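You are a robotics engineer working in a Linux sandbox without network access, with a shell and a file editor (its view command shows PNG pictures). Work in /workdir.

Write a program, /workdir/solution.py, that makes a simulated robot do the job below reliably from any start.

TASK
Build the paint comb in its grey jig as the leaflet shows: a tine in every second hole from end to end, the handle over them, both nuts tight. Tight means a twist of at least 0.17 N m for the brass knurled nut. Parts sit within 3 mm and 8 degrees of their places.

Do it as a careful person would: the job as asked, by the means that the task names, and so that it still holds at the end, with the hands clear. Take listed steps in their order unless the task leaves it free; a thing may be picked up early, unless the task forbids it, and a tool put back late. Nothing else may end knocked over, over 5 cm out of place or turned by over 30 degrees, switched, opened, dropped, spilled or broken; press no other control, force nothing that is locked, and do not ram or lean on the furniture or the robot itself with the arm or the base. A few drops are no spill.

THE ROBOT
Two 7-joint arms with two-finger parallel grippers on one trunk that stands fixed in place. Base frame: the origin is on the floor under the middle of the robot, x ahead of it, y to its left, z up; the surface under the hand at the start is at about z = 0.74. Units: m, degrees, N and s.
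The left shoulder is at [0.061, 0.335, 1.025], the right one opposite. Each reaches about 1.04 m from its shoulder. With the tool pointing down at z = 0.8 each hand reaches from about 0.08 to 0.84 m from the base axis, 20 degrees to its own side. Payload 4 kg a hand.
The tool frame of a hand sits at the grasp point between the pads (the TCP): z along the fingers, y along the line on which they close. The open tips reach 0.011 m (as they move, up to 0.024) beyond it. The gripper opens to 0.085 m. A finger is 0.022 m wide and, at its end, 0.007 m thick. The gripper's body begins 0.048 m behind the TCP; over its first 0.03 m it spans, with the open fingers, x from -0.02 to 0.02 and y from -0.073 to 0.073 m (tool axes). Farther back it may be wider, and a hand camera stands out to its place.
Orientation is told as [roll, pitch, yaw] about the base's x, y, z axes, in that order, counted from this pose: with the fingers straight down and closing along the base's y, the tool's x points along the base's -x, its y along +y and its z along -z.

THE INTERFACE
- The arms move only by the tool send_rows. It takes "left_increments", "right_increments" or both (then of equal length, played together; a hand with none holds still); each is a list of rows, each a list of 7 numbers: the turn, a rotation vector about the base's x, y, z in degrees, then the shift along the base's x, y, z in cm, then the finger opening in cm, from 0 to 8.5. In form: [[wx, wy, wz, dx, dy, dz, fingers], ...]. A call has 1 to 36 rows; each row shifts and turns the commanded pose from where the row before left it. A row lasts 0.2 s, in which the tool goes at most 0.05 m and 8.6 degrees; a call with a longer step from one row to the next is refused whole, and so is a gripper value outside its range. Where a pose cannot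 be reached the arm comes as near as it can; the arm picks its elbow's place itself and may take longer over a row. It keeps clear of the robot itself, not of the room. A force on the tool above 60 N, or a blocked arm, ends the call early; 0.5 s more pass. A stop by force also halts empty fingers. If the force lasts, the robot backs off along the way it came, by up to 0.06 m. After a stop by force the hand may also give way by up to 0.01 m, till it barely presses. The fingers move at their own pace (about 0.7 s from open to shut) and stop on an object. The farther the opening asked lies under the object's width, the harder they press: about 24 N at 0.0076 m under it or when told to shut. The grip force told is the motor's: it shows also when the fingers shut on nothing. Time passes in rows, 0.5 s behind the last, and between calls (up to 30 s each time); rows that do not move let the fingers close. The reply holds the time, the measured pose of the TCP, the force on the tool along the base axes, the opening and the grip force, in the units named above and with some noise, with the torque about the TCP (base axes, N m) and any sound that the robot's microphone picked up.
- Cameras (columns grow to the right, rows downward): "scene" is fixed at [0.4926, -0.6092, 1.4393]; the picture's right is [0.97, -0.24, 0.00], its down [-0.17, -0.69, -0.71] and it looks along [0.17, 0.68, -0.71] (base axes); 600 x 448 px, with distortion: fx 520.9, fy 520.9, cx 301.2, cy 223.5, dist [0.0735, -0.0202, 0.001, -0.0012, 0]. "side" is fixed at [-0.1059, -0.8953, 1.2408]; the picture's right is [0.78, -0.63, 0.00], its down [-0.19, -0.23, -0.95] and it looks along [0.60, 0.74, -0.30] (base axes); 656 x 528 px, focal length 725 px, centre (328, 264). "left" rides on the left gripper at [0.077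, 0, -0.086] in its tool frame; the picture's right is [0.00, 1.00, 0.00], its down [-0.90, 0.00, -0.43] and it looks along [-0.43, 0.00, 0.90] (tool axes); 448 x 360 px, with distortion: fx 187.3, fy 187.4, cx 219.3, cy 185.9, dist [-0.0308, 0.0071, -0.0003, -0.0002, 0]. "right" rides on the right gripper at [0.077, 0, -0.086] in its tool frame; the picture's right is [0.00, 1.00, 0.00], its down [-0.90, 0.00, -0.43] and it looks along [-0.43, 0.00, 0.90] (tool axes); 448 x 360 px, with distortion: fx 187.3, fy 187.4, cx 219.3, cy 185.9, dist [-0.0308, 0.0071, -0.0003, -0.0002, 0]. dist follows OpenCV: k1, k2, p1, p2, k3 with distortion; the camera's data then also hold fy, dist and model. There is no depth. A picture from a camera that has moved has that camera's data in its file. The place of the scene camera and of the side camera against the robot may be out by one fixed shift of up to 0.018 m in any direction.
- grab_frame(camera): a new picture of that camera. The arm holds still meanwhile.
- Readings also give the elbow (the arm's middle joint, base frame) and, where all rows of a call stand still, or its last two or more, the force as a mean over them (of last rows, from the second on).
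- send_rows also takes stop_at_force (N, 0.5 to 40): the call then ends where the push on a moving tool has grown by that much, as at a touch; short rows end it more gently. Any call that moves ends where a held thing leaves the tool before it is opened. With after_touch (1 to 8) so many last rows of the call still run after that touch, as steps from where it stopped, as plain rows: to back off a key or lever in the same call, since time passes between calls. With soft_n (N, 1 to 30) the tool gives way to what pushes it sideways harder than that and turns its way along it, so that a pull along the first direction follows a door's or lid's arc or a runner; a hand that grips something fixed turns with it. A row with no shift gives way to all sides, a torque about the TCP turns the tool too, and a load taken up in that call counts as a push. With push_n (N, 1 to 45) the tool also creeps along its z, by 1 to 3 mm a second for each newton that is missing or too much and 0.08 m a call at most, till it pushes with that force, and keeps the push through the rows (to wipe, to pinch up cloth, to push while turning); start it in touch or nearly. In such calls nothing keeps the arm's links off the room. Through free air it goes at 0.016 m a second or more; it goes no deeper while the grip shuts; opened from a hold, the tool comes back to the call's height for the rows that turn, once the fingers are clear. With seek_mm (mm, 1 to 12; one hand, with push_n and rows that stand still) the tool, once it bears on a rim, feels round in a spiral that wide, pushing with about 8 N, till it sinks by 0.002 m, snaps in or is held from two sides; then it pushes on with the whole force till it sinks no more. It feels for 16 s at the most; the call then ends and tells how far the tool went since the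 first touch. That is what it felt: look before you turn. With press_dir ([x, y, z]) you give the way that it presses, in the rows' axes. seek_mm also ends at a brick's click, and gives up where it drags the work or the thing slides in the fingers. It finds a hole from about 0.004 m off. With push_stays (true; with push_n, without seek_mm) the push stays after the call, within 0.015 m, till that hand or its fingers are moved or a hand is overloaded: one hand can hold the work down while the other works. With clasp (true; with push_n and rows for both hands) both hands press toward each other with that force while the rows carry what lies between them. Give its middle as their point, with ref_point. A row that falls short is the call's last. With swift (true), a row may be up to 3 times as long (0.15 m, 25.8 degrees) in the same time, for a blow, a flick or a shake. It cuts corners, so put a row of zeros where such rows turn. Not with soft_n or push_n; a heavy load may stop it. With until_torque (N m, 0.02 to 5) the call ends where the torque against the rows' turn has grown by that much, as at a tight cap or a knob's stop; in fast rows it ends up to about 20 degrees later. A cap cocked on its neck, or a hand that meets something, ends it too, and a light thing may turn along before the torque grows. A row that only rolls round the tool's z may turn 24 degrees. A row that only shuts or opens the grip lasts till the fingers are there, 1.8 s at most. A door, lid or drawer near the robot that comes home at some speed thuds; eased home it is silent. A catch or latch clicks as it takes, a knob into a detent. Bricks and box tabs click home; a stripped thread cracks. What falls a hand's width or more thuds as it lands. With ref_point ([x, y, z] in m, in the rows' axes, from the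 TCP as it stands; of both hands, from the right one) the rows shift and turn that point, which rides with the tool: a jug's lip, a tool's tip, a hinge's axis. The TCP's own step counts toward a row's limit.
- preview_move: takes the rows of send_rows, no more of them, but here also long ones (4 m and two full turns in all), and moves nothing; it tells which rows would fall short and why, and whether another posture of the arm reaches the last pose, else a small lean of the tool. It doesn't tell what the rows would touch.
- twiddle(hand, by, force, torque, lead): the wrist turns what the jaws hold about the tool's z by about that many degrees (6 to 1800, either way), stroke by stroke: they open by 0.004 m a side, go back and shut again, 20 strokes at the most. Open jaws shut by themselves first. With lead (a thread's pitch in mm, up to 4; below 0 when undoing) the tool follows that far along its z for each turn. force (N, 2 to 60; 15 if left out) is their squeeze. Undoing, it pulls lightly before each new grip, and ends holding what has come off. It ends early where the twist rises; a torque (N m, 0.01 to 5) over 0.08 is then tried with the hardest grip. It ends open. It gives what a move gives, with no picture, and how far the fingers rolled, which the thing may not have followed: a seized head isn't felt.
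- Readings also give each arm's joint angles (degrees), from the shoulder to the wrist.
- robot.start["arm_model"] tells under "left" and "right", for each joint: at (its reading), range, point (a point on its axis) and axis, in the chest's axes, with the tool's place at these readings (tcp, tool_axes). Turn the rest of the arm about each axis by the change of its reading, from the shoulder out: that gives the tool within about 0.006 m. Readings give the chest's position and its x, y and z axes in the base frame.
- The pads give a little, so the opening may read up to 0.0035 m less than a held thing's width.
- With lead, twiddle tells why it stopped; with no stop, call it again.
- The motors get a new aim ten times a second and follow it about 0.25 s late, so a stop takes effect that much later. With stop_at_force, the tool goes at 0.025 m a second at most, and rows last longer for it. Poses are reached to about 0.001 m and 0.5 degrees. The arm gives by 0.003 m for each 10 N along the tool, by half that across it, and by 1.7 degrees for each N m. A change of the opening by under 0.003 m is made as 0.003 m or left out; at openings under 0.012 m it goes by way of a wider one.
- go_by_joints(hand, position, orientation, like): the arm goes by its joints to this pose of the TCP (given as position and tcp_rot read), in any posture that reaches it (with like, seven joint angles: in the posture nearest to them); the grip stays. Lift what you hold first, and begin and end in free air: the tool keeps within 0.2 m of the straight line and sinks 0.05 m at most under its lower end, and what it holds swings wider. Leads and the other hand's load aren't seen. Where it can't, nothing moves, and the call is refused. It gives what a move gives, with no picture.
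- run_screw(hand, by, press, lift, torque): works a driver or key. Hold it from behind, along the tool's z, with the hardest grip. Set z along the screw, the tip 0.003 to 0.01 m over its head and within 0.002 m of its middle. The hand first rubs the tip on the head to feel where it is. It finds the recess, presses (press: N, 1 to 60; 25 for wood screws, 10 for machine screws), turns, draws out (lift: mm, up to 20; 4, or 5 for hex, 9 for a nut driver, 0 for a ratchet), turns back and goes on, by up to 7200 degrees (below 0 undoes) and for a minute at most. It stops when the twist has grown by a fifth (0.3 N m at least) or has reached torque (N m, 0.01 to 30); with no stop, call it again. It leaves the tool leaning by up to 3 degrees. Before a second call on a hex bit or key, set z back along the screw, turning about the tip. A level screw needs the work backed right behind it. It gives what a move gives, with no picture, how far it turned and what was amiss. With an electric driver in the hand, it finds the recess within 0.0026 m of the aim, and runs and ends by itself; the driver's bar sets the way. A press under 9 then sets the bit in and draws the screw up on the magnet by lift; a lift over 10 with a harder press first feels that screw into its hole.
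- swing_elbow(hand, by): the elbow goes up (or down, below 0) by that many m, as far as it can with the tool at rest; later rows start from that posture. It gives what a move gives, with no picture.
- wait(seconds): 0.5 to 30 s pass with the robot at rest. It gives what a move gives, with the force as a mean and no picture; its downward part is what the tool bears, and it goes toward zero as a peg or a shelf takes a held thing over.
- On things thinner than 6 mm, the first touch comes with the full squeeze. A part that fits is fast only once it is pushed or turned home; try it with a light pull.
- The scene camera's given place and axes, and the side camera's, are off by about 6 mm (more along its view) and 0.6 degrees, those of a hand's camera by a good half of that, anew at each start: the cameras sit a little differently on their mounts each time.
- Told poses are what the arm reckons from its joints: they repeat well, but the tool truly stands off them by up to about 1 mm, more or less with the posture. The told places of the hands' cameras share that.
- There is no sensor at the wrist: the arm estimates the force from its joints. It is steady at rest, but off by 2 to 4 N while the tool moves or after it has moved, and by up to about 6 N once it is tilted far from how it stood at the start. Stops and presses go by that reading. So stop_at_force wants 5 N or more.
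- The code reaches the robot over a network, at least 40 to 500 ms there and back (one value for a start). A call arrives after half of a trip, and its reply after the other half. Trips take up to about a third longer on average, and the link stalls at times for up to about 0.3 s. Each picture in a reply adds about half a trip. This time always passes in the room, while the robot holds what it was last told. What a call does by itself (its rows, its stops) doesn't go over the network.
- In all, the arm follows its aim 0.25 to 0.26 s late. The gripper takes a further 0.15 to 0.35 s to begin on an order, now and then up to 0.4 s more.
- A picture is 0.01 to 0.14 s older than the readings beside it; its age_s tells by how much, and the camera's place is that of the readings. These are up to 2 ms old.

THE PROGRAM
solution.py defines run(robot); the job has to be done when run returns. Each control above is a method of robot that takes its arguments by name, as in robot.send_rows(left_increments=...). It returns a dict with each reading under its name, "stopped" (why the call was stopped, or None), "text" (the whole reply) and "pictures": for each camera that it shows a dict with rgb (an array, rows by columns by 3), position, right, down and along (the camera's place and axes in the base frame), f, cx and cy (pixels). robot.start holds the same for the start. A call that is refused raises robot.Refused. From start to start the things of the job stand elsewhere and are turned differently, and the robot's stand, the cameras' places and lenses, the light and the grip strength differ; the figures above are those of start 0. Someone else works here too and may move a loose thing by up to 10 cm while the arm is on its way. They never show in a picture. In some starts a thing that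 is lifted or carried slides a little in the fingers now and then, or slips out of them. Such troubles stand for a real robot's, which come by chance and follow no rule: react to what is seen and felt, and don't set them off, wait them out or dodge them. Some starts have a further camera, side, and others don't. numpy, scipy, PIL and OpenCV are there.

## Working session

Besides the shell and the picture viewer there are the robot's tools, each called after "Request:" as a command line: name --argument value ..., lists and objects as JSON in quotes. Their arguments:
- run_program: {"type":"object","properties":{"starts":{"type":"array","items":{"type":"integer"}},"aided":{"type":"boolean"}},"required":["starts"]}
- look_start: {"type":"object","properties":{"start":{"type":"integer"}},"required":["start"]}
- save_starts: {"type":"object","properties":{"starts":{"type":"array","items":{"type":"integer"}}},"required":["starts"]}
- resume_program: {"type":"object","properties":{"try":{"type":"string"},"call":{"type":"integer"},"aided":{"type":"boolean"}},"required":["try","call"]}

Start 0 reads:
t: 0.0
left_position: [0.4404, 0.1315, 1.0508]
left_tcp_rot: [0.0, 0.0, 0.0]
left_ft_force: [0.0, 0.0, 0.0]
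left_torque: [0.0, 0.0, 0.0]
left_grip_width: 0.0853
left_grasp_force: 0.0
left_joint angles: [6.4, 19.5, -29.7, 84.7, 9.7, 78.4, 143.3]
left_elbow: [0.1972, 0.3211, 1.422]
right_position: [0.44, -0.3191, 1.0722]
right_tcp_rot: [0.0, 0.0, 0.0]
right_ft_force: [0.0, 0.0, 0.0]
right_torque: [0.0, 0.0, 0.0]
right_grip_width: 0.0853
right_grasp_force: 0.0
right_joint angles: [-51.2, 34.4, -89.8, 89.3, 34.4, 90.4, 141.7]
right_elbow: [0.1971, -0.5182, 1.3762]
chest position: [-0.0, -0.0, 1.0247]
chest axes: [[1.0, 0.0004, 0.0], [-0.0004, 1.0, 0.0], [0.0, 0.0, 1.0]]
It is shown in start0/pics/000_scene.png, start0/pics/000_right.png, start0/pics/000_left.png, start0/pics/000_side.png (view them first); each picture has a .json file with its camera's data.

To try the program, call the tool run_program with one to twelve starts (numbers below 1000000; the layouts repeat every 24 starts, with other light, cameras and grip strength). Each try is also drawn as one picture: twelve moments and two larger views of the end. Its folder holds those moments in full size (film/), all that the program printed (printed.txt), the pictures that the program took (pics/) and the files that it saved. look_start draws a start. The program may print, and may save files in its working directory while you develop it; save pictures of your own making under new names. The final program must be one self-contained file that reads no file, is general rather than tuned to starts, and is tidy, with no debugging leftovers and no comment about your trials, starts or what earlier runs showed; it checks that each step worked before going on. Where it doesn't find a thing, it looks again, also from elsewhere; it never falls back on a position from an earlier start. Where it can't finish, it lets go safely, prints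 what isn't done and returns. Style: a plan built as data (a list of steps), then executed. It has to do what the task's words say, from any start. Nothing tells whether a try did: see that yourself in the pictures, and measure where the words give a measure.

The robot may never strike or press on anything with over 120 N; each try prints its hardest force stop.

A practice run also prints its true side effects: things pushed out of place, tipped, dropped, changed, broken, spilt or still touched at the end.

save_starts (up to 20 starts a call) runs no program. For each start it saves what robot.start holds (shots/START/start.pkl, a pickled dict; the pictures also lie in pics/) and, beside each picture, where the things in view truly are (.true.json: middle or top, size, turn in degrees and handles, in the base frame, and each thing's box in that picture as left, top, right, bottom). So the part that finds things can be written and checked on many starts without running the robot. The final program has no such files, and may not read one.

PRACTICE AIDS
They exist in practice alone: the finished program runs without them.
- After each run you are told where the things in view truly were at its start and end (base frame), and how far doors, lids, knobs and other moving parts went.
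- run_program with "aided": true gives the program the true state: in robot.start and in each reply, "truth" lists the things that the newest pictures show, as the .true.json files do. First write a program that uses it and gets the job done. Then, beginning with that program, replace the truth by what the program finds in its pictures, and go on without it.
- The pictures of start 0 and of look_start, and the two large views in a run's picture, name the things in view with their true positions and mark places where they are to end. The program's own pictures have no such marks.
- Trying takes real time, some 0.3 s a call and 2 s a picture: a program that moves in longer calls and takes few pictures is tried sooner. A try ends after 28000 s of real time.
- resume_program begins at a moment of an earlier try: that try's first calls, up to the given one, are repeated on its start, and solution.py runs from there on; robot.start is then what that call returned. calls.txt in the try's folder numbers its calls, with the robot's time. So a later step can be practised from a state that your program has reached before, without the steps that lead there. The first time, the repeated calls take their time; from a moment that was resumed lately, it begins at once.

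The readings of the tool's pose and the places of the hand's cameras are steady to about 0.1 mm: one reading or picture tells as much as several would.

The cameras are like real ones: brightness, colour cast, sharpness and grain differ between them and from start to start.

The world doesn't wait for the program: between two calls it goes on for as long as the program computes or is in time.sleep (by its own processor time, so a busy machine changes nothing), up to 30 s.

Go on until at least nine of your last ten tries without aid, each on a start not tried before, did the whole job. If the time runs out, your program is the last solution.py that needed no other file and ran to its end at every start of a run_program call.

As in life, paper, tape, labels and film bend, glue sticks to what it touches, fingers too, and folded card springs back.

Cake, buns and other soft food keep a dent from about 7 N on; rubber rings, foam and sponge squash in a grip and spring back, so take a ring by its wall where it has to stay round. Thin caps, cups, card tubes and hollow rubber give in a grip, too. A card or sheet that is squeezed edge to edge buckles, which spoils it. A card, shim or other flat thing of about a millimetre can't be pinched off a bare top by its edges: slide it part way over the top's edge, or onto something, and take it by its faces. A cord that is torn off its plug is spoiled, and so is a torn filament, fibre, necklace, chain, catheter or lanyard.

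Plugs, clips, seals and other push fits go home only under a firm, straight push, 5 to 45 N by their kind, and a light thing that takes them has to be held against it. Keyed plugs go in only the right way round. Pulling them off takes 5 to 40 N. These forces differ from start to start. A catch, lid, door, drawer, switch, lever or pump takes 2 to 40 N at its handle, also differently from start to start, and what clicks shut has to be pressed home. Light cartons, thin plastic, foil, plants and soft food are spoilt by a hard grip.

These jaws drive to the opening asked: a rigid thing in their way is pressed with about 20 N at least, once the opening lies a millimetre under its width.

```bash
cd /workdir; ls -laR . | head -60; nproc; free -g; python3 -c "import cv2, scipy, numpy; print(cv2.__version__, scipy.__version__, numpy.__version__)"; python3 --version
```

```text
.:
total 16
drwxr-xr-x  4 agent agent 4096 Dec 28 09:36 .
drwxr-xr-x 22 root  root  4096 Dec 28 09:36 ..
drwxr-xr-x  2 agent agent 4096 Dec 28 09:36 pics
drwxr-xr-x  3 agent agent 4096 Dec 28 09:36 start0

./pics:
total 8
drwxr-xr-x 2 agent agent 4096 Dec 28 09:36 .
drwxr-xr-x 4 agent agent 4096 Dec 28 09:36 ..

./start0:
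total 12
drwxr-xr-x 3 agent agent 4096 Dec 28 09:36 .
drwxr-xr-x 4 agent agent 4096 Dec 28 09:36 ..
drwxr-xr-x 2 agent agent 4096 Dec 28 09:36 pics

./start0/pics:
total 1324
drwxr-xr-x 2 agent agent   4096 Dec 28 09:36 .
drwxr-xr-x 3 agent agent   4096 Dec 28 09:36 ..
-rw-r--r-- 1 agent agent    277 Jan  1  1970 000_left.json
-rw-r--r-- 1 agent agent 207888 Jan  1  1970 000_left.png
-rw-r--r-- 1 agent agent    275 Jan  1  1970 000_right.json
-rw-r--r-- 1 agent agent 216180 Jan  1  1970 000_right.png
-rw-r--r-- 1 agent agent    276 Jan  1  1970 000_scene.json
-rw-r--r-- 1 agent agent 376251 Jan  1  1970 000_scene.png
-rw-r--r-- 1 agent agent    198 Jan  1  1970 000_side.json
-rw-r--r-- 1 agent agent 525644 Jan  1  1970 000_side.png
2
               total        used        free      shared  buff/cache   available
Mem:               3           0           3           0           0           3
Swap:              0           0           0
4.12.0 1.16.1 2.3.5
Python 3.13.15
```

View /workdir/start0/pics/000_scene.png

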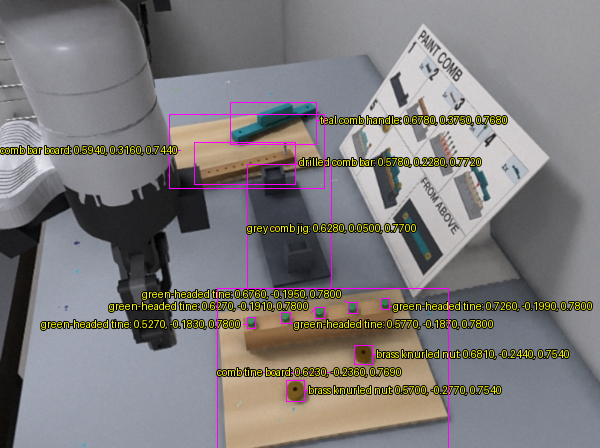

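View /workdir/start0/pics/000_right.png

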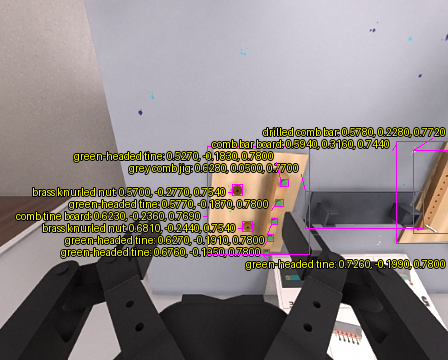

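View /workdir/start0/pics/000_left.png

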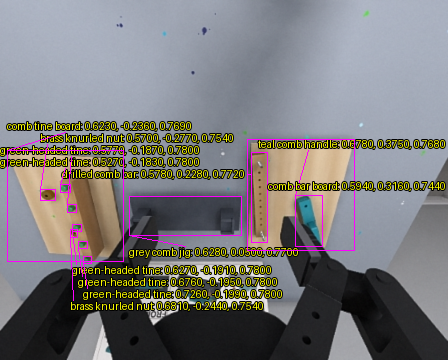

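View /workdir/start0/pics/000_side.png

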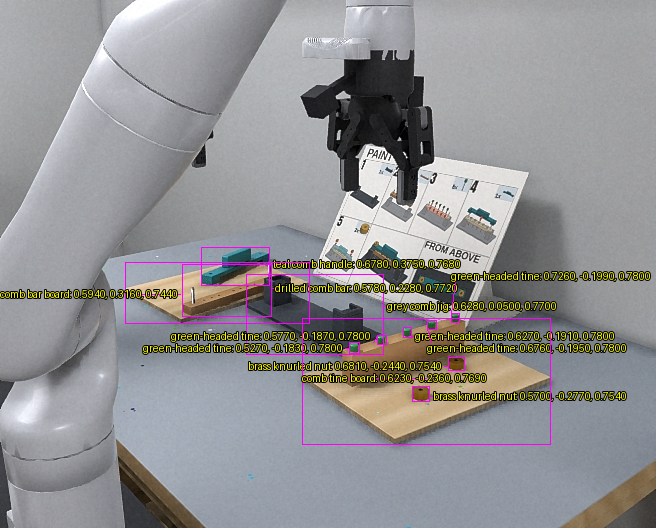

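Request:
save_starts --starts '[0,1,2,3,4,5,6,7,8,9,10,11]'

```text
shots/0: start.pkl, pics/000_scene.true.json, pics/000_right.true.json, pics/000_left.true.json, pics/000_side.true.json
shots/1: start.pkl, pics/000_scene.true.json, pics/000_right.true.json, pics/000_left.true.json, pics/000_side.true.json
shots/2: start.pkl, pics/000_scene.true.json, pics/000_right.true.json, pics/000_left.true.json, pics/000_side.true.json
shots/3: start.pkl, pics/000_scene.true.json, pics/000_right.true.json, pics/000_left.true.json, pics/000_side.true.json
shots/4: start.pkl, pics/000_scene.true.json, pics/000_right.true.json, pics/000_left.true.json, pics/000_side.true.json
shots/5: start.pkl, pics/000_scene.true.json, pics/000_right.true.json, pics/000_left.true.json, pics/000_side.true.json
shots/6: start.pkl, pics/000_scene.true.json, pics/000_right.true.json, pics/000_left.true.json, pics/000_side.true.json
shots/7: start.pkl, pics/000_scene.true.json, pics/000_right.true.json, pics/000_left.true.json, pics/000_side.true.json
shots/8: start.pkl, pics/000_scene.true.json, pics/000_right.true.json, pics/000_left.true.json, pics/000_side.true.json
shots/9: start.pkl, pics/000_scene.true.json, pics/000_right.true.json, pics/000_left.true.json, pics/000_side.true.json
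shots/10: start.pkl, pics/000_scene.true.json, pics/000_right.true.json, pics/000_left.true.json, pics/000_side.true.json
shots/11: start.pkl, pics/000_scene.true.json, pics/000_right.true.json, pics/000_left.true.json, pics/000_side.true.json
```

```bash
cd /workdir; cat start0/pics/*.json; ls -R shots | head -50
```

```text
{"position": [0.3635, 0.1309, 1.1371], "right": [-0.0001, 1.0, -0.0004], "down": [0.9032, 0.0002, 0.4293], "along": [0.4293, -0.0004, -0.9032], "f": 187.3, "cx": 219.3, "cy": 185.9, "fy": 187.4, "dist": [-0.0308, 0.0071, -0.0003, -0.0002, 0], "model": "radial", "age_s": 0.027}{"position": [0.3635, -0.3194, 1.1575], "right": [-0.0004, 1.0, -0.0007], "down": [0.903, 0.0006, 0.4297], "along": [0.4297, -0.0004, -0.903], "f": 187.3, "cx": 219.3, "cy": 185.9, "fy": 187.4, "dist": [-0.0308, 0.0071, -0.0003, -0.0002, 0], "model": "radial", "age_s": 0.02}{"position": [0.4926, -0.6092, 1.4393], "right": [0.9701, -0.2427, 0.0], "down": [-0.172, -0.6876, -0.7054], "along": [0.1712, 0.6843, -0.7088], "f": 520.9, "cx": 301.2, "cy": 223.5, "fy": 520.9, "dist": [0.0735, -0.0202, 0.001, -0.0012, 0], "model": "radial", "age_s": 0.072}{"position": [-0.1059, -0.8953, 1.2408], "right": [0.7786, -0.6275, 0.0], "down": [-0.188, -0.2333, -0.954], "along": [0.5987, 0.7428, -0.2997], "f": 725.3, "cx": 328.0, "cy": 264.0, "age_s": 0.118}shots:
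0
1
10
11
2
3
4
5
6
7
8
9

shots/0:
pics
start.pkl

shots/0/pics:
000_left.json
000_left.png
000_left.true.json
000_right.json
000_right.png
000_right.true.json
000_scene.json
000_scene.png
000_scene.true.json
000_side.json
000_side.png
000_side.true.json

shots/1:
pics
start.pkl

shots/1/pics:
000_left.json
000_left.png
000_left.true.json
000_right.json
000_right.png
000_right.true.json
000_scene.json
000_scene.png
000_scene.true.json
000_side.json
000_side.png
000_side.true.json
```

Request:
save_starts --starts '[12,13,14,15,16,17,18,19,20,21,22,23]'

```text
shots/12: start.pkl, pics/000_scene.true.json, pics/000_right.true.json, pics/000_left.true.json, pics/000_side.true.json
shots/13: start.pkl, pics/000_scene.true.json, pics/000_right.true.json, pics/000_left.true.json, pics/000_side.true.json
shots/14: start.pkl, pics/000_scene.true.json, pics/000_right.true.json, pics/000_left.true.json, pics/000_side.true.json
shots/15: start.pkl, pics/000_scene.true.json, pics/000_right.true.json, pics/000_left.true.json, pics/000_side.true.json
shots/16: start.pkl, pics/000_scene.true.json, pics/000_right.true.json, pics/000_left.true.json, pics/000_side.true.json
shots/17: start.pkl, pics/000_scene.true.json, pics/000_right.true.json, pics/000_left.true.json, pics/000_side.true.json
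shots/18: start.pkl, pics/000_scene.true.json, pics/000_right.true.json, pics/000_left.true.json, pics/000_side.true.json
shots/19: start.pkl, pics/000_scene.true.json, pics/000_right.true.json, pics/000_left.true.json, pics/000_side.true.json
shots/20: start.pkl, pics/000_scene.true.json, pics/000_right.true.json, pics/000_left.true.json, pics/000_side.true.json
shots/21: start.pkl, pics/000_scene.true.json, pics/000_right.true.json, pics/000_left.true.json, pics/000_side.true.json
shots/22: start.pkl, pics/000_scene.true.json, pics/000_right.true.json, pics/000_left.true.json, pics/000_side.true.json
shots/23: start.pkl, pics/000_scene.true.json, pics/000_right.true.json, pics/000_left.true.json, pics/000_side.true.json
```

```bash
cd /workdir; cat shots/0/pics/000_scene.true.json; python3 -c "
import pickle
d=pickle.load(open('shots/0/start.pkl','rb'))
for k,v in d.items():
    if k=='pictures':
        for c,p in v.items(): print(c,{a:(b if a!='rgb' else b.shape) for a,b in p.items()})
    else: print(k,repr(v))
"
```

```text
{"time_s": 0.0, "things": [{"name": "grey comb jig", "centre": [0.628, 0.05, 0.77], "size": [0.27, 0.1, 0.061], "yaw": -90.0, "tilt": 0, "foot_top_z": [0.74, 0.801], "box": [247, 164, 331, 288]}, {"name": "drilled comb bar", "centre": [0.578, 0.228, 0.772], "size": [0.22, 0.028, 0.047], "yaw": -173.0, "tilt": 0, "foot_top_z": [0.749, 0.796], "box": [194, 142, 295, 184]}, {"name": "green-headed tine", "centre": [0.527, -0.183, 0.78], "size": [0.013, 0.013, 0.059], "yaw": -94.0, "tilt": 0, "foot_top_z": [0.751, 0.81], "box": [247, 317, 255, 328]}, {"name": "green-headed tine", "centre": [0.577, -0.187, 0.78], "size": [0.013, 0.013, 0.059], "yaw": -94.0, "tilt": 0, "foot_top_z": [0.751, 0.81], "box": [281, 312, 290, 323]}, {"name": "green-headed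 tine", "centre": [0.627, -0.191, 0.78], "size": [0.013, 0.013, 0.059], "yaw": -94.0, "tilt": 0, "foot_top_z": [0.751, 0.81], "box": [315, 307, 324, 318]}, {"name": "green-headed tine", "centre": [0.676, -0.195, 0.78], "size": [0.013, 0.013, 0.059], "yaw": -94.0, "tilt": 0, "foot_top_z": [0.751, 0.81], "box": [348, 302, 357, 313]}, {"name": "green-headed tine", "centre": [0.726, -0.199, 0.78], "size": [0.013, 0.013, 0.059], "yaw": -94.0, "tilt": 0, "foot_top_z": [0.751, 0.81], "box": [381, 298, 389, 309]}, {"name": "teal comb handle", "centre": [0.678, 0.375, 0.768], "size": [0.22, 0.028, 0.045], "yaw": -156.0, "tilt": 3, "foot_top_z": [0.74, 0.795], "box": [230, 102, 316, 144]}, {"name": "brass knurled nut", "centre": [0.57, -0.277, 0.754], "size": [0.025, 0.025, 0.011], "yaw": -94.0, "tilt": 0, "foot_top_z": [0.749, 0.76], "box": [286, 380, 304, 401]}, {"name": "brass knurled nut", "centre": [0.681, -0.244, 0.754], "size": [0.025, 0.025, 0.011], "yaw": 54.0, "tilt": 0, "foot_top_z": [0.749, 0.76], "box": [354, 345, 372, 364]}, {"name": "comb tine board", "centre": [0.623, -0.236, 0.769], "size": [0.22, 0.3, 0.059], "yaw": -94.0, "tilt": 0, "foot_top_z": [0.74, 0.799], "box": [217, 288, 448, 451]}, {"name": "comb bar board", "centre": [0.594, 0.316, 0.744], "size": [0.22, 0.3, 0.009], "yaw": -88.0, "tilt": 0, "foot_top_z": [0.74, 0.749], "box": [169, 114, 324, 188]}]}stopped None
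text 't: 0.0\nleft_position: [0.4404, 0.1315, 1.0508]\nleft_tcp_rot: [0.0, 0.0, 0.0]\nleft_ft_force: [0.0, 0.0, 0.0]\nleft_torque: [0.0, 0.0, 0.0]\nleft_grip_width: 0.0853\nleft_grasp_force: 0.0\nleft_joint angles: [6.4, 19.5, -29.7, 84.7, 9.7, 78.4, 143.3]\nleft_elbow: [0.1972, 0.3211, 1.422]\nright_position: [0.44, -0.3191, 1.0722]\nright_tcp_rot: [0.0, 0.0, 0.0]\nright_ft_force: [0.0, 0.0, 0.0]\nright_torque: [0.0, 0.0, 0.0]\nright_grip_width: 0.0853\nright_grasp_force: 0.0\nright_joint angles: [-51.2, 34.4, -89.8, 89.3, 34.4, 90.4, 141.7]\nright_elbow: [0.1971, -0.5182, 1.3762]\nchest position: [-0.0, -0.0, 1.0247]\nchest axes: [[1.0, 0.0004, 0.0], [-0.0004, 1.0, 0.0], [0.0, 0.0, 1.0]]'
t 0.0
left_position [0.4404, 0.1315, 1.0508]
left_tcp_rot [0.0, 0.0, 0.0]
left_ft_force [0.0, 0.0, 0.0]
left_torque [0.0, 0.0, 0.0]
left_grip_width 0.0853
left_grasp_force 0.0
left_joint angles [6.4, 19.5, -29.7, 84.7, 9.7, 78.4, 143.3]
left_elbow [0.1972, 0.3211, 1.422]
right_position [0.44, -0.3191, 1.0722]
right_tcp_rot [0.0, 0.0, 0.0]
right_ft_force [0.0, 0.0, 0.0]
right_torque [0.0, 0.0, 0.0]
right_grip_width 0.0853
right_grasp_force 0.0
right_joint angles [-51.2, 34.4, -89.8, 89.3, 34.4, 90.4, 141.7]
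right_elbow [0.1971, -0.5182, 1.3762]
chest position [-0.0, -0.0, 1.0247]
chest axes [[1.0, 0.0004, 0.0], [-0.0004, 1.0, 0.0], [0.0, 0.0, 1.0]]
scene {'position': array([ 0.4926, -0.6092,  1.4393]), 'right': array([ 0.9701, -0.2427,  0.    ]), 'down': array([-0.172 , -0.6876, -0.7054]), 'along': array([ 0.1712,  0.6843, -0.7088]), 'f': 520.9, 'cx': 301.2, 'cy': 223.5, 'fy': 520.9, 'dist': array([ 0.0735, -0.0202,  0.001 , -0.0012,  0.    ]), 'model': 'radial', 'age_s': 0.072, 'rgb': (448, 600, 3)}
right {'position': array([ 0.3635, -0.3194,  1.1575]), 'right': array([-4.e-04,  1.e+00, -7.e-04]), 'down': array([9.030e-01, 6.000e-04, 4.297e-01]), 'along': array([ 4.297e-01, -4.000e-04, -9.030e-01]), 'f': 187.3, 'cx': 219.3, 'cy': 185.9, 'fy': 187.4, 'dist': array([-0.0308,  0.0071, -0.0003, -0.0002,  0.    ]), 'model': 'radial', 'age_s': 0.02, 'rgb': (360, 448, 3)}
left {'position': array([0.3635, 0.1309, 1.1371]), 'right': array([-1.e-04,  1.e+00, -4.e-04]), 'down': array([9.032e-01, 2.000e-04, 4.293e-01]), 'along': array([ 4.293e-01, -4.000e-04, -9.032e-01]), 'f': 187.3, 'cx': 219.3, 'cy': 185.9, 'fy': 187.4, 'dist': array([-0.0308,  0.0071, -0.0003, -0.0002,  0.    ]), 'model': 'radial', 'age_s': 0.027, 'rgb': (360, 448, 3)}
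side {'position': array([-0.1059, -0.8953,  1.2408]), 'right': array([ 0.7786, -0.6275,  0.    ]), 'down': array([-0.188 , -0.2333, -0.954 ]), 'along': array([ 0.5987,  0.7428, -0.2997]), 'f': 725.3, 'cx': 328.0, 'cy': 264.0, 'age_s': 0.118, 'rgb': (528, 656, 3)}
arm_model {'left': {'at': [6.44, 19.51, -29.69, 84.66, 9.72, 78.42, 143.35], 'range': [[-175.0, 175.0], [-126.0, 126.0], [-175.0, 175.0], [2.0, 145.0], [-175.0, 175.0], [-117.0, 117.0], [-175.0, 175.0]], 'point': [[0.06, 0.33, -0.1284], [0.0606, 0.3353, 0.0], [0.1311, 0.3338, 0.1983], [0.1973, 0.3207, 0.3977], [0.3575, 0.1937, 0.3568], [0.4407, 0.1316, 0.3355], [0.4405, 0.1314, 0.1681]], 'axis': [[0.0, 0.0, -1.0], [0.1122, 0.9937, 0.0], [0.3318, -0.0375, 0.9426], [0.5613, 0.8109, -0.1654], [0.7858, -0.5849, -0.201], [0.5971, 0.8021, 0.0], [-0.0002, 0.0002, -1.0]], 'slides': [False, False, False, False, False, False, False], 'tcp': [0.4405, 0.1315, 0.026], 'tool_axes': [[-1.0, 0.0002, 0.0002], [0.0002, 1.0, 0.0002], [-0.0002, 0.0002, -1.0]]}, 'right': {'at': [-51.17, 34.41, -89.82, 89.32, 34.42, 90.44, 141.69], 'range': [[-175.0, 175.0], [-126.0, 126.0], [-175.0, 175.0], [2.0, 145.0], [-175.0, 175.0], [-117.0, 117.0], [-175.0, 175.0]], 'point': [[0.06, -0.33, -0.1284], [0.0558, -0.3334, 0.0], [0.1254, -0.43, 0.1736], [0.1967, -0.5185, 0.3507], [0.3569, -0.3852, 0.356], [0.44, -0.3194, 0.3569], [0.4399, -0.3193, 0.1894]], 'axis': [[0.0, 0.0, 1.0], [0.779, 0.627, 0.0], [-0.3543, 0.4402, -0.825], [-0.5149, 0.6446, 0.5651], [-0.7848, -0.6198, -0.0081], [-0.6198, 0.7848, -0.0001], [-0.0003, -0.0001, 1.0]], 'slides': [False, False, False, False, False, False, False], 'tcp': [0.4399, -0.3192, 0.0474], 'tool_axes': [[-1.0, 0.0002, -0.0003], [0.0002, 1.0, 0.0001], [0.0003, 0.0001, -1.0]]}}
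```

```bash
cd /workdir; mkdir -p tmp; cat > tmp/ov.py <<'E'
import pickle, json, numpy as np, cv2
for s in range(24):
    d=pickle.load(open(f'shots/{s}/start.pkl','rb'))
    T={}
    for c in d['pictures']:
        for i,t in enumerate(json.load(open(f'shots/{s}/pics/000_{c}.true.json'))['things']):
            T[(t['name'],tuple(t['centre']))]=t
    print('==',s,d['left_position'],d['right_position'],d['left_tcp_rot'],{c:(p['rgb'].shape[:2],p['f']) for c,p in d['pictures'].items()}, d['pictures']['scene']['position'])
    for k,t in T.items(): print('   ',t['name'],t['centre'],t['size'],t['yaw'],t['tilt'],t['foot_top_z'])
for g in range(4):
    ims=[]
    for s in range(g*6,g*6+6):
        d=pickle.load(open(f'shots/{s}/start.pkl','rb'))
        im=cv2.resize(d['pictures']['scene']['rgb'][:,:,::-1],(640,480)).copy()
        cv2.putText(im,str(s),(10,30),0,1,(0,0,255),2)
        ims.append(im)
    cv2.imwrite(f'tmp/scene{g}.png',np.vstack([np.hstack(ims[:3]),np.hstack(ims[3:])]))
E
python3 tmp/ov.py | head -170
```

```text
== 0 [0.4404, 0.1315, 1.0508] [0.44, -0.3191, 1.0722] [0.0, 0.0, 0.0] {'scene': ((448, 600), 520.9), 'right': ((360, 448), 187.3), 'left': ((360, 448), 187.3), 'side': ((528, 656), 725.3)} [ 0.4926 -0.6092  1.4393]
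    grey comb jig [0.628, 0.05, 0.77] [0.27, 0.1, 0.061] -90.0 0 [0.74, 0.801]
    drilled comb bar [0.578, 0.228, 0.772] [0.22, 0.028, 0.047] -173.0 0 [0.749, 0.796]
    green-headed tine [0.527, -0.183, 0.78] [0.013, 0.013, 0.059] -94.0 0 [0.751, 0.81]
    green-headed tine [0.577, -0.187, 0.78] [0.013, 0.013, 0.059] -94.0 0 [0.751, 0.81]
    green-headed tine [0.627, -0.191, 0.78] [0.013, 0.013, 0.059] -94.0 0 [0.751, 0.81]
    green-headed tine [0.676, -0.195, 0.78] [0.013, 0.013, 0.059] -94.0 0 [0.751, 0.81]
    green-headed tine [0.726, -0.199, 0.78] [0.013, 0.013, 0.059] -94.0 0 [0.751, 0.81]
    teal comb handle [0.678, 0.375, 0.768] [0.22, 0.028, 0.045] -156.0 3 [0.74, 0.795]
    brass knurled nut [0.57, -0.277, 0.754] [0.025, 0.025, 0.011] -94.0 0 [0.749, 0.76]
    brass knurled nut [0.681, -0.244, 0.754] [0.025, 0.025, 0.011] 54.0 0 [0.749, 0.76]
    comb tine board [0.623, -0.236, 0.769] [0.22, 0.3, 0.059] -94.0 0 [0.74, 0.799]
    comb bar board [0.594, 0.316, 0.744] [0.22, 0.3, 0.009] -88.0 0 [0.74, 0.749]
== 1 [0.4316, 0.1601, 1.0676] [0.4746, -0.2652, 1.0489] [0.0, 0.0, 0.2] {'scene': ((448, 600), 591.1), 'right': ((360, 448), 187.3), 'left': ((360, 448), 187.3), 'side': ((528, 656), 725.3)} [0.2594 1.0966 1.6682]
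    grey comb jig [0.678, 0.15, 0.77] [0.27, 0.1, 0.061] -90.0 0 [0.74, 0.801]
    drilled comb bar [0.661, 0.422, 0.772] [0.22, 0.028, 0.047] -13.0 0 [0.749, 0.796]
    green-headed tine [0.572, -0.101, 0.78] [0.013, 0.013, 0.059] -89.0 0 [0.751, 0.81]
    green-headed tine [0.622, -0.1, 0.78] [0.013, 0.013, 0.059] -89.0 0 [0.751, 0.81]
    green-headed tine [0.672, -0.098, 0.78] [0.013, 0.013, 0.059] -89.0 0 [0.751, 0.81]
    green-headed tine [0.722, -0.097, 0.78] [0.013, 0.013, 0.059] -89.0 0 [0.751, 0.81]
    green-headed tine [0.772, -0.096, 0.78] [0.013, 0.013, 0.059] -89.0 0 [0.751, 0.81]
    teal comb handle [0.615, 0.569, 0.771] [0.22, 0.028, 0.045] -176.0 0 [0.749, 0.794]
    brass knurled nut [0.616, -0.17, 0.754] [0.025, 0.025, 0.011] -24.0 0 [0.749, 0.76]
    brass knurled nut [0.709, -0.06, 0.754] [0.025, 0.025, 0.011] 59.0 0 [0.749, 0.76]
    comb tine board [0.673, -0.143, 0.769] [0.22, 0.3, 0.059] -89.0 0 [0.74, 0.799]
== 2 [0.5224, 0.1495, 1.002] [0.4842, -0.2477, 1.015] [0.0, 0.0, 0.0] {'scene': ((448, 600), 492.8), 'right': ((360, 448), 187.3), 'left': ((360, 448), 187.3), 'side': ((528, 656), 725.3)} [ 0.6293 -0.4189  1.5948]
    grey comb jig [0.678, 0.15, 0.77] [0.27, 0.1, 0.061] -90.0 0 [0.74, 0.801]
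    drilled comb bar [0.68, 0.403, 0.772] [0.22, 0.028, 0.047] -10.0 0 [0.749, 0.796]
    green-headed tine [0.58, -0.132, 0.78] [0.013, 0.013, 0.059] -90.0 0 [0.751, 0.81]
    green-headed tine [0.63, -0.133, 0.78] [0.013, 0.013, 0.059] -90.0 0 [0.751, 0.81]
    green-headed tine [0.68, -0.133, 0.78] [0.013, 0.013, 0.059] -90.0 0 [0.751, 0.81]
    green-headed tine [0.73, -0.133, 0.78] [0.013, 0.013, 0.059] -90.0 0 [0.751, 0.81]
    green-headed tine [0.78, -0.134, 0.78] [0.013, 0.013, 0.059] -90.0 0 [0.751, 0.81]
    teal comb handle [0.69, 0.54, 0.768] [0.22, 0.028, 0.045] 164.0 3 [0.74, 0.795]
    brass knurled nut [0.629, -0.223, 0.754] [0.025, 0.025, 0.011] -90.0 0 [0.749, 0.76]
    brass knurled nut [0.735, -0.212, 0.754] [0.025, 0.025, 0.011] -80.0 0 [0.749, 0.76]
    comb tine board [0.68, -0.178, 0.769] [0.22, 0.3, 0.059] -90.0 0 [0.74, 0.799]
    comb bar board [0.652, 0.437, 0.744] [0.22, 0.3, 0.009] -82.0 0 [0.74, 0.749]
    comb leaflet [0.939, 0.162, 0.873] [0.42, 0.193, 0.265] -89.0 0 [0.74, 1.005]
== 3 [0.4393, 0.1354, 1.064] [0.4908, -0.2342, 1.0636] [0.0, 0.0, 0.0] {'scene': ((448, 600), 397.7), 'right': ((360, 448), 187.3), 'left': ((360, 448), 187.3), 'side': ((528, 656), 725.3)} [0.3397 0.774  1.5568]
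    grey comb jig [0.624, 0.044, 0.77] [0.27, 0.1, 0.061] -173.0 0 [0.74, 0.801]
    drilled comb bar [0.611, 0.322, 0.772] [0.22, 0.028, 0.047] 168.0 0 [0.749, 0.796]
    green-headed tine [0.528, -0.155, 0.78] [0.013, 0.013, 0.059] -90.0 0 [0.751, 0.81]
    green-headed tine [0.578, -0.155, 0.78] [0.013, 0.013, 0.059] -90.0 0 [0.751, 0.81]
    green-headed tine [0.628, -0.155, 0.78] [0.013, 0.013, 0.059] -90.0 0 [0.751, 0.81]
    green-headed tine [0.678, -0.155, 0.78] [0.013, 0.013, 0.059] -90.0 0 [0.751, 0.81]
    green-headed tine [0.728, -0.155, 0.78] [0.013, 0.013, 0.059] -90.0 0 [0.751, 0.81]
    teal comb handle [0.569, 0.486, 0.768] [0.22, 0.028, 0.045] 46.0 3 [0.74, 0.795]
    brass knurled nut [0.578, -0.117, 0.754] [0.025, 0.025, 0.011] -90.0 0 [0.749, 0.76]
    brass knurled nut [0.683, -0.212, 0.754] [0.025, 0.025, 0.011] 118.0 0 [0.749, 0.76]
    comb tine board [0.628, -0.2, 0.769] [0.22, 0.3, 0.059] -90.0 0 [0.74, 0.799]
    comb bar board [0.595, 0.406, 0.744] [0.22, 0.3, 0.009] -87.0 0 [0.74, 0.749]
== 4 [0.4373, 0.1417, 1.0952] [0.4843, -0.2463, 1.0336] [0.0, 0.0, 0.0] {'scene': ((448, 600), 393.1), 'right': ((360, 448), 187.3), 'left': ((360, 448), 187.3), 'side': ((528, 656), 725.3)} [0.3099 0.6885 1.6103]
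    grey comb jig [0.728, 0.1, 0.77] [0.27, 0.1, 0.061] -90.0 0 [0.74, 0.801]
    drilled comb bar [0.736, 0.282, 0.754] [0.22, 0.028, 0.047] 180.0 90 [0.74, 0.768]
    green-headed tine [0.622, -0.172, 0.78] [0.013, 0.013, 0.059] -94.0 0 [0.751, 0.81]
    green-headed tine [0.672, -0.176, 0.78] [0.013, 0.013, 0.059] -94.0 0 [0.751, 0.81]
    green-headed tine [0.722, -0.18, 0.78] [0.013, 0.013, 0.059] -94.0 0 [0.751, 0.81]
    green-headed tine [0.772, -0.183, 0.78] [0.013, 0.013, 0.059] -94.0 0 [0.751, 0.81]
    green-headed tine [0.822, -0.187, 0.78] [0.013, 0.013, 0.059] -94.0 0 [0.751, 0.81]
    teal comb handle [0.682, 0.517, 0.771] [0.22, 0.028, 0.045] -39.0 0 [0.749, 0.794]
    brass knurled nut [0.666, -0.266, 0.754] [0.025, 0.025, 0.011] -94.0 0 [0.749, 0.76]
    brass knurled nut [0.765, -0.273, 0.754] [0.025, 0.025, 0.011] -94.0 0 [0.749, 0.76]
    comb tine board [0.719, -0.224, 0.769] [0.22, 0.3, 0.059] -94.0 0 [0.74, 0.799]
== 5 [0.4473, 0.1059, 1.0689] [0.4892, -0.2375, 1.0064] [0.0, 0.0, 0.0] {'scene': ((448, 600), 457.1), 'right': ((360, 448), 187.3), 'left': ((360, 448), 187.3), 'side': ((528, 656), 725.3)} [0.2057 0.7686 1.4037]
    grey comb jig [0.668, 0.065, 0.77] [0.27, 0.1, 0.061] 166.0 0 [0.74, 0.801]
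    drilled comb bar [0.632, 0.348, 0.772] [0.22, 0.028, 0.047] 172.0 0 [0.749, 0.796]
    green-headed tine [0.578, -0.105, 0.78] [0.013, 0.013, 0.059] -90.0 0 [0.751, 0.81]
    green-headed tine [0.628, -0.105, 0.78] [0.013, 0.013, 0.059] -90.0 0 [0.751, 0.81]
    green-headed tine [0.678, -0.105, 0.78] [0.013, 0.013, 0.059] -90.0 0 [0.751, 0.81]
    green-headed tine [0.728, -0.105, 0.78] [0.013, 0.013, 0.059] -90.0 0 [0.751, 0.81]
    green-headed tine [0.778, -0.105, 0.78] [0.013, 0.013, 0.059] -90.0 0 [0.751, 0.81]
    teal comb handle [0.664, 0.543, 0.771] [0.22, 0.028, 0.045] 177.0 0 [0.749, 0.794]
    brass knurled nut [0.628, -0.195, 0.754] [0.025, 0.025, 0.011] -90.0 0 [0.749, 0.76]
    brass knurled nut [0.742, -0.064, 0.754] [0.025, 0.025, 0.011] -54.0 0 [0.749, 0.76]
    comb tine board [0.678, -0.15, 0.769] [0.22, 0.3, 0.059] -90.0 0 [0.74, 0.799]
== 6 [0.5244, 0.1424, 0.9947] [0.4954, -0.2251, 1.0168] [-0.1, 0.0, 0.1] {'scene': ((448, 600), 591.1), 'right': ((360, 448), 187.3), 'left': ((360, 448), 187.3), 'side': ((528, 656), 725.3)} [ 0.0644 -0.3666  1.4706]
    grey comb jig [0.629, 0.077, 0.77] [0.27, 0.1, 0.061] -148.0 0 [0.74, 0.801]
    drilled comb bar [0.612, 0.292, 0.772] [0.22, 0.028, 0.047] 147.0 0 [0.749, 0.796]
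    green-headed tine [0.528, -0.155, 0.78] [0.013, 0.013, 0.059] -90.0 0 [0.751, 0.81]
    green-headed tine [0.578, -0.155, 0.78] [0.013, 0.013, 0.059] -90.0 0 [0.751, 0.81]
    green-headed tine [0.628, -0.155, 0.78] [0.013, 0.013, 0.059] -90.0 0 [0.751, 0.81]
    green-headed tine [0.678, -0.155, 0.78] [0.013, 0.013, 0.059] -90.0 0 [0.751, 0.81]
    green-headed tine [0.728, -0.155, 0.78] [0.013, 0.013, 0.059] -90.0 0 [0.751, 0.81]
    teal comb handle [0.695, 0.397, 0.768] [0.22, 0.028, 0.045] -3.0 3 [0.74, 0.795]
    brass knurled nut [0.579, -0.108, 0.754] [0.025, 0.025, 0.011] -164.0 0 [0.749, 0.76]
    brass knurled nut [0.678, -0.245, 0.754] [0.025, 0.025, 0.011] -90.0 0 [0.749, 0.76]
    comb tine board [0.628, -0.2, 0.769] [0.22, 0.3, 0.059] -90.0 0 [0.74, 0.799]
    comb bar board [0.605, 0.402, 0.744] [0.22, 0.3, 0.009] -93.0 0 [0.74, 0.749]
    comb leaflet [0.9, 0.093, 0.873] [0.42, 0.193, 0.265] -91.0 0 [0.74, 1.005]
== 7 [0.4518, 0.0857, 1.0894] [0.5332, -0.3299, 1.0059] [0.0, 0.0, 0.1] {'scene': ((448, 600), 591.1), 'right': ((360, 448), 187.3), 'left': ((360, 448), 187.3), 'side': ((528, 656), 725.3)} [-0.0987  0.8125  1.6566]
    grey comb jig [0.728, 0.1, 0.77] [0.27, 0.1, 0.061] -90.0 0 [0.74, 0.801]
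    drilled comb bar [0.73, 0.299, 0.772] [0.22, 0.028, 0.047] -6.0 0 [0.749, 0.796]
    green-headed tine [0.622, -0.146, 0.78] [0.013, 0.013, 0.059] -100.0 0 [0.751, 0.81]
    green-headed tine [0.671, -0.155, 0.78] [0.013, 0.013, 0.059] -100.0 0 [0.751, 0.81]
    green-headed tine [0.72, -0.163, 0.78] [0.013, 0.013, 0.059] -100.0 0 [0.751, 0.81]
    green-headed tine [0.769, -0.172, 0.78] [0.013, 0.013, 0.059] -100.0 0 [0.751, 0.81]
    green-headed tine [0.819, -0.18, 0.78] [0.013, 0.013, 0.059] -100.0 0 [0.751, 0.81]
    teal comb handle [0.677, 0.495, 0.768] [0.22, 0.028, 0.045] -29.0 3 [0.74, 0.795]
    brass knurled nut [0.673, -0.209, 0.754] [0.025, 0.025, 0.011] 128.0 0 [0.749, 0.76]
    brass knurled nut [0.768, -0.231, 0.754] [0.025, 0.025, 0.011] -94.0 0 [0.749, 0.76]
    comb tine board [0.712, -0.208, 0.769] [0.22, 0.3, 0.059] -100.0 0 [0.74, 0.799]
== 8 [0.5103, 0.1859, 1.0466] [0.4786, -0.2577, 1.0163] [0.1, -0.1, 0.0] {'scene': ((448, 600), 417.7), 'right': ((360, 448), 187.3), 'left': ((360, 448), 187.3), 'side': ((528, 656), 725.3)} [0.2802 0.8221 1.4557]
    grey comb jig [0.684, 0.16, 0.77] [0.27, 0.1, 0.061] 21.0 0 [0.74, 0.801]
    drilled comb bar [0.671, 0.466, 0.772] [0.22, 0.028, 0.047] -1.0 0 [0.749, 0.796]
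    green-headed tine [0.575, -0.072, 0.78] [0.013, 0.013, 0.059] -93.0 0 [0.751, 0.81]
    green-headed tine [0.625, -0.075, 0.78] [0.013, 0.013, 0.059] -93.0 0 [0.751, 0.81]
    green-headed tine [0.675, -0.078, 0.78] [0.013, 0.013, 0.059] -93.0 0 [0.751, 0.81]
    green-headed tine [0.725, -0.081, 0.78] [0.013, 0.013, 0.059] -93.0 0 [0.751, 0.81]
    green-headed tine [0.775, -0.084, 0.78] [0.013, 0.013, 0.059] -93.0 0 [0.751, 0.81]
    teal comb handle [0.645, 0.554, 0.771] [0.22, 0.028, 0.045] -25.0 0 [0.749, 0.794]
    brass knurled nut [0.618, -0.146, 0.754] [0.025, 0.025, 0.011] -28.0 0 [0.749, 0.76]
    brass knurled nut [0.729, -0.142, 0.754] [0.025, 0.025, 0.011] -115.0 0 [0.749, 0.76]
    comb tine board [0.672, -0.123, 0.769] [0.22, 0.3, 0.059] -93.0 0 [0.74, 0.799]
== 9 [0.5328, 0.2388, 0.993] [0.5208, -0.1544, 0.991] [0.0, -0.2, 0.0] {'scene': ((448, 600), 591.1), 'right': ((360, 448), 187.3), 'left': ((360, 448), 187.3), 'side': ((528, 656), 725.3)} [0.1331 1.5426 1.758 ]
    grey comb jig [0.678, 0.25, 0.77] [0.27, 0.1, 0.061] -90.0 0 [0.74, 0.801]
    drilled comb bar [0.65, 0.486, 0.772] [0.22, 0.028, 0.047] 0.0 0 [0.749, 0.796]
    green-headed tine [0.578, -0.005, 0.78] [0.013, 0.013, 0.059] -90.0 0 [0.751, 0.81]
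    green-headed tine [0.628, -0.005, 0.78] [0.013, 0.013, 0.059] -90.0 0 [0.751, 0.81]
    green-headed tine [0.678, -0.005, 0.78] [0.013, 0.013, 0.059] -90.0 0 [0.751, 0.81]
    green-headed tine [0.728, -0.005, 0.78] [0.013, 0.013, 0.059] -90.0 0 [0.751, 0.81]
    green-headed tine [0.778, -0.005, 0.78] [0.013, 0.013, 0.059] -90.0 0 [0.751, 0.81]
    teal comb handle [0.681, 0.616, 0.771] [0.22, 0.028, 0.045] -169.0 0 [0.749, 0.794]
    brass knurled nut [0.631, -0.077, 0.754] [0.025, 0.025, 0.011] -107.0 0 [0.749, 0.76]
    brass knurled nut [0.728, -0.095, 0.754] [0.025, 0.025, 0.011] -90.0 0 [0.749, 0.76]
    comb tine board [0.678, -0.05, 0.769] [0.22, 0.3, 0.059] -90.0 0 [0.74, 0.799]
    comb bar board [0.65, 0.536, 0.744] [0.22, 0.3, 0.009] -90.0 0 [0.74, 0.749]
    comb leaflet [0.943, 0.25, 0.873] [0.42, 0.193, 0.265] -90.0 0 [0.74, 1.005]
== 10 [0.4969, 0.2196, 1.0453] [0.484, -0.2479, 1.0129] [0.0, 0.0, 0.0] {'scene': ((448, 600), 590.9), 'right': ((360, 448), 187.3), 'left': ((360, 448), 187.3), 'side': ((528, 656), 725.3)} [ 0.2084 -0.2527  1.6258]
    grey comb jig [0.677, 0.07, 0.77] [0.27, 0.1, 0.061] -177.0 0 [0.74, 0.801]
    drilled comb bar [0.615, 0.375, 0.772] [0.22, 0.028, 0.047] 108.0 0 [0.749, 0.796]
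    green-headed tine [0.565, -0.075, 0.78] [0.013, 0.013, 0.059] -90.0 0 [0.751, 0.81]
    green-headed tine [0.615, -0.075, 0.78] [0.013, 0.013, 0.059] -90.0 0 [0.751, 0.81]
    green-headed tine [0.665, -0.075, 0.78] [0.013, 0.013, 0.059] -90.0 0 [0.751, 0.81]
    green-headed tine [0.715, -0.075, 0.78] [0.013, 0.013, 0.059] -90.0 0 [0.751, 0.81]
    green-headed tine [0.765, -0.075, 0.78] [0.013, 0.013, 0.059] -90.0 0 [0.751, 0.81]
    teal comb handle [0.756, 0.466, 0.768] [0.22, 0.028, 0.045] 89.0 3 [0.74, 0.795]
    brass knurled nut [0.615, -0.165, 0.754] [0.025, 0.025, 0.011] -90.0 0 [0.749, 0.76]
    brass knurled nut [0.715, -0.125, 0.754] [0.025, 0.025, 0.011] -70.0 0 [0.749, 0.76]
    comb tine board [0.665, -0.12, 0.769] [0.22, 0.3, 0.059] -90.0 0 [0.74, 0.799]
    comb bar board [0.647, 0.484, 0.744] [0.22, 0.3, 0.009] -79.0 0 [0.74, 0.749]
== 11 [0.4523, 0.0826, 1.0698] [0.4578, -0.2926, 1.0942] [0.0, 0.0, 0.0] {'scene': ((448, 600), 591.1), 'right': ((360, 448), 187.3), 'left': ((360, 448), 187.3), 'side': ((528, 656), 725.3)} [0.1974 0.972  1.7009]
    grey comb jig [0.678, 0.1, 0.77] [0.27, 0.1, 0.061] -90.0 0 [0.74, 0.801]
    drilled comb bar [0.678, 0.377, 0.772] [0.22, 0.028, 0.047] 1.0 0 [0.749, 0.796]
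    green-headed tine [0.567, -0.179, 0.78] [0.013, 0.013, 0.059] -87.0 0 [0.751, 0.81]
    green-headed tine [0.617, -0.177, 0.78] [0.013, 0.013, 0.059] -87.0 0 [0.751, 0.81]
    green-headed tine [0.667, -0.174, 0.78] [0.013, 0.013, 0.059] -87.0 0 [0.751, 0.81]
    green-headed tine [0.717, -0.171, 0.78] [0.013, 0.013, 0.059] -87.0 0 [0.751, 0.81]
    green-headed tine [0.767, -0.168, 0.78] [0.013, 0.013, 0.059] -87.0 0 [0.751, 0.81]
    teal comb handle [0.629, 0.48, 0.771] [0.22, 0.028, 0.045] 3.0 0 [0.749, 0.794]
    brass knurled nut [0.616, -0.22, 0.754] [0.025, 0.025, 0.011] -162.0 0 [0.749, 0.76]
    brass knurled nut [0.713, -0.109, 0.754] [0.025, 0.025, 0.011] 45.0 0 [0.749, 0.76]
    comb tine board [0.669, -0.219, 0.769] [0.22, 0.3, 0.059] -87.0 0 [0.74, 0.799]
== 12 [0.4398, 0.1332, 1.0745] [0.4854, -0.3147, 1.0334] [-0.1, 0.0, -0.1] {'scene': ((448, 600), 561.4), 'right': ((360, 448), 187.3), 'left': ((360, 448), 187.3), 'side': ((528, 656), 615.7)} [ 0.1378 -0.2442  1.6558]
    grey comb jig [0.628, 0.1, 0.77] [0.27, 0.1, 0.061] -90.0 0 [0.74, 0.801]
    drilled comb bar [0.578, 0.334, 0.772] [0.22, 0.028, 0.047] 28.0 0 [0.749, 0.796]
    green-headed tine [0.528, -0.155, 0.78] [0.013, 0.013, 0.059] -90.0 0 [0.751, 0.81]
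    green-headed tine [0.578, -0.155, 0.78] [0.013, 0.013, 0.059] -90.0 0 [0.751, 0.81]
    green-headed tine [0.628, -0.155, 0.78] [0.013, 0.013, 0.059] -90.0 0 [0.751, 0.81]
    green-headed tine [0.678, -0.155, 0.78] [0.013, 0.013, 0.059] -90.0 0 [0.751, 0.81]
    green-headed tine [0.728, -0.155, 0.78] [0.013, 0.013, 0.059] -90.0 0 [0.751, 0.81]
    teal comb handle [0.578, 0.521, 0.768] [0.22, 0.028, 0.045] -93.0 3 [0.74, 0.795]
    brass knurled nut [0.584, -0.118, 0.754] [0.025, 0.025, 0.011] 169.0 0 [0.749, 0.76]
    brass knurled nut [0.672, -0.119, 0.754] [0.025, 0.025, 0.011] -174.0 0 [0.749, 0.76]
    comb tine board [0.628, -0.2, 0.769] [0.22, 0.3, 0.059] -90.0 0 [0.74, 0.799]
== 13 [0.4465, 0.111, 1.0967] [0.4589, -0.29, 1.0216] [0.0, 0.0, 0.1] {'scene': ((448, 600), 522.5), 'right': ((360, 448), 187.3), 'left': ((360, 448), 187.3), 'side': ((528, 656), 725.3)} [ 0.5039 -0.458   1.5808]
    grey comb jig [0.628, 0.05, 0.77] [0.27, 0.1, 0.061] -90.0 0 [0.74, 0.801]
    drilled comb bar [0.567, 0.324, 0.772] [0.22, 0.028, 0.047] 9.0 0 [0.749, 0.796]
    green-headed tine [0.529, -0.191, 0.78] [0.013, 0.013, 0.059] -92.0 0 [0.751, 0.81]
    green-headed tine [0.579, -0.192, 0.78] [0.013, 0.013, 0.059] -92.0 0 [0.751, 0.81]
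```

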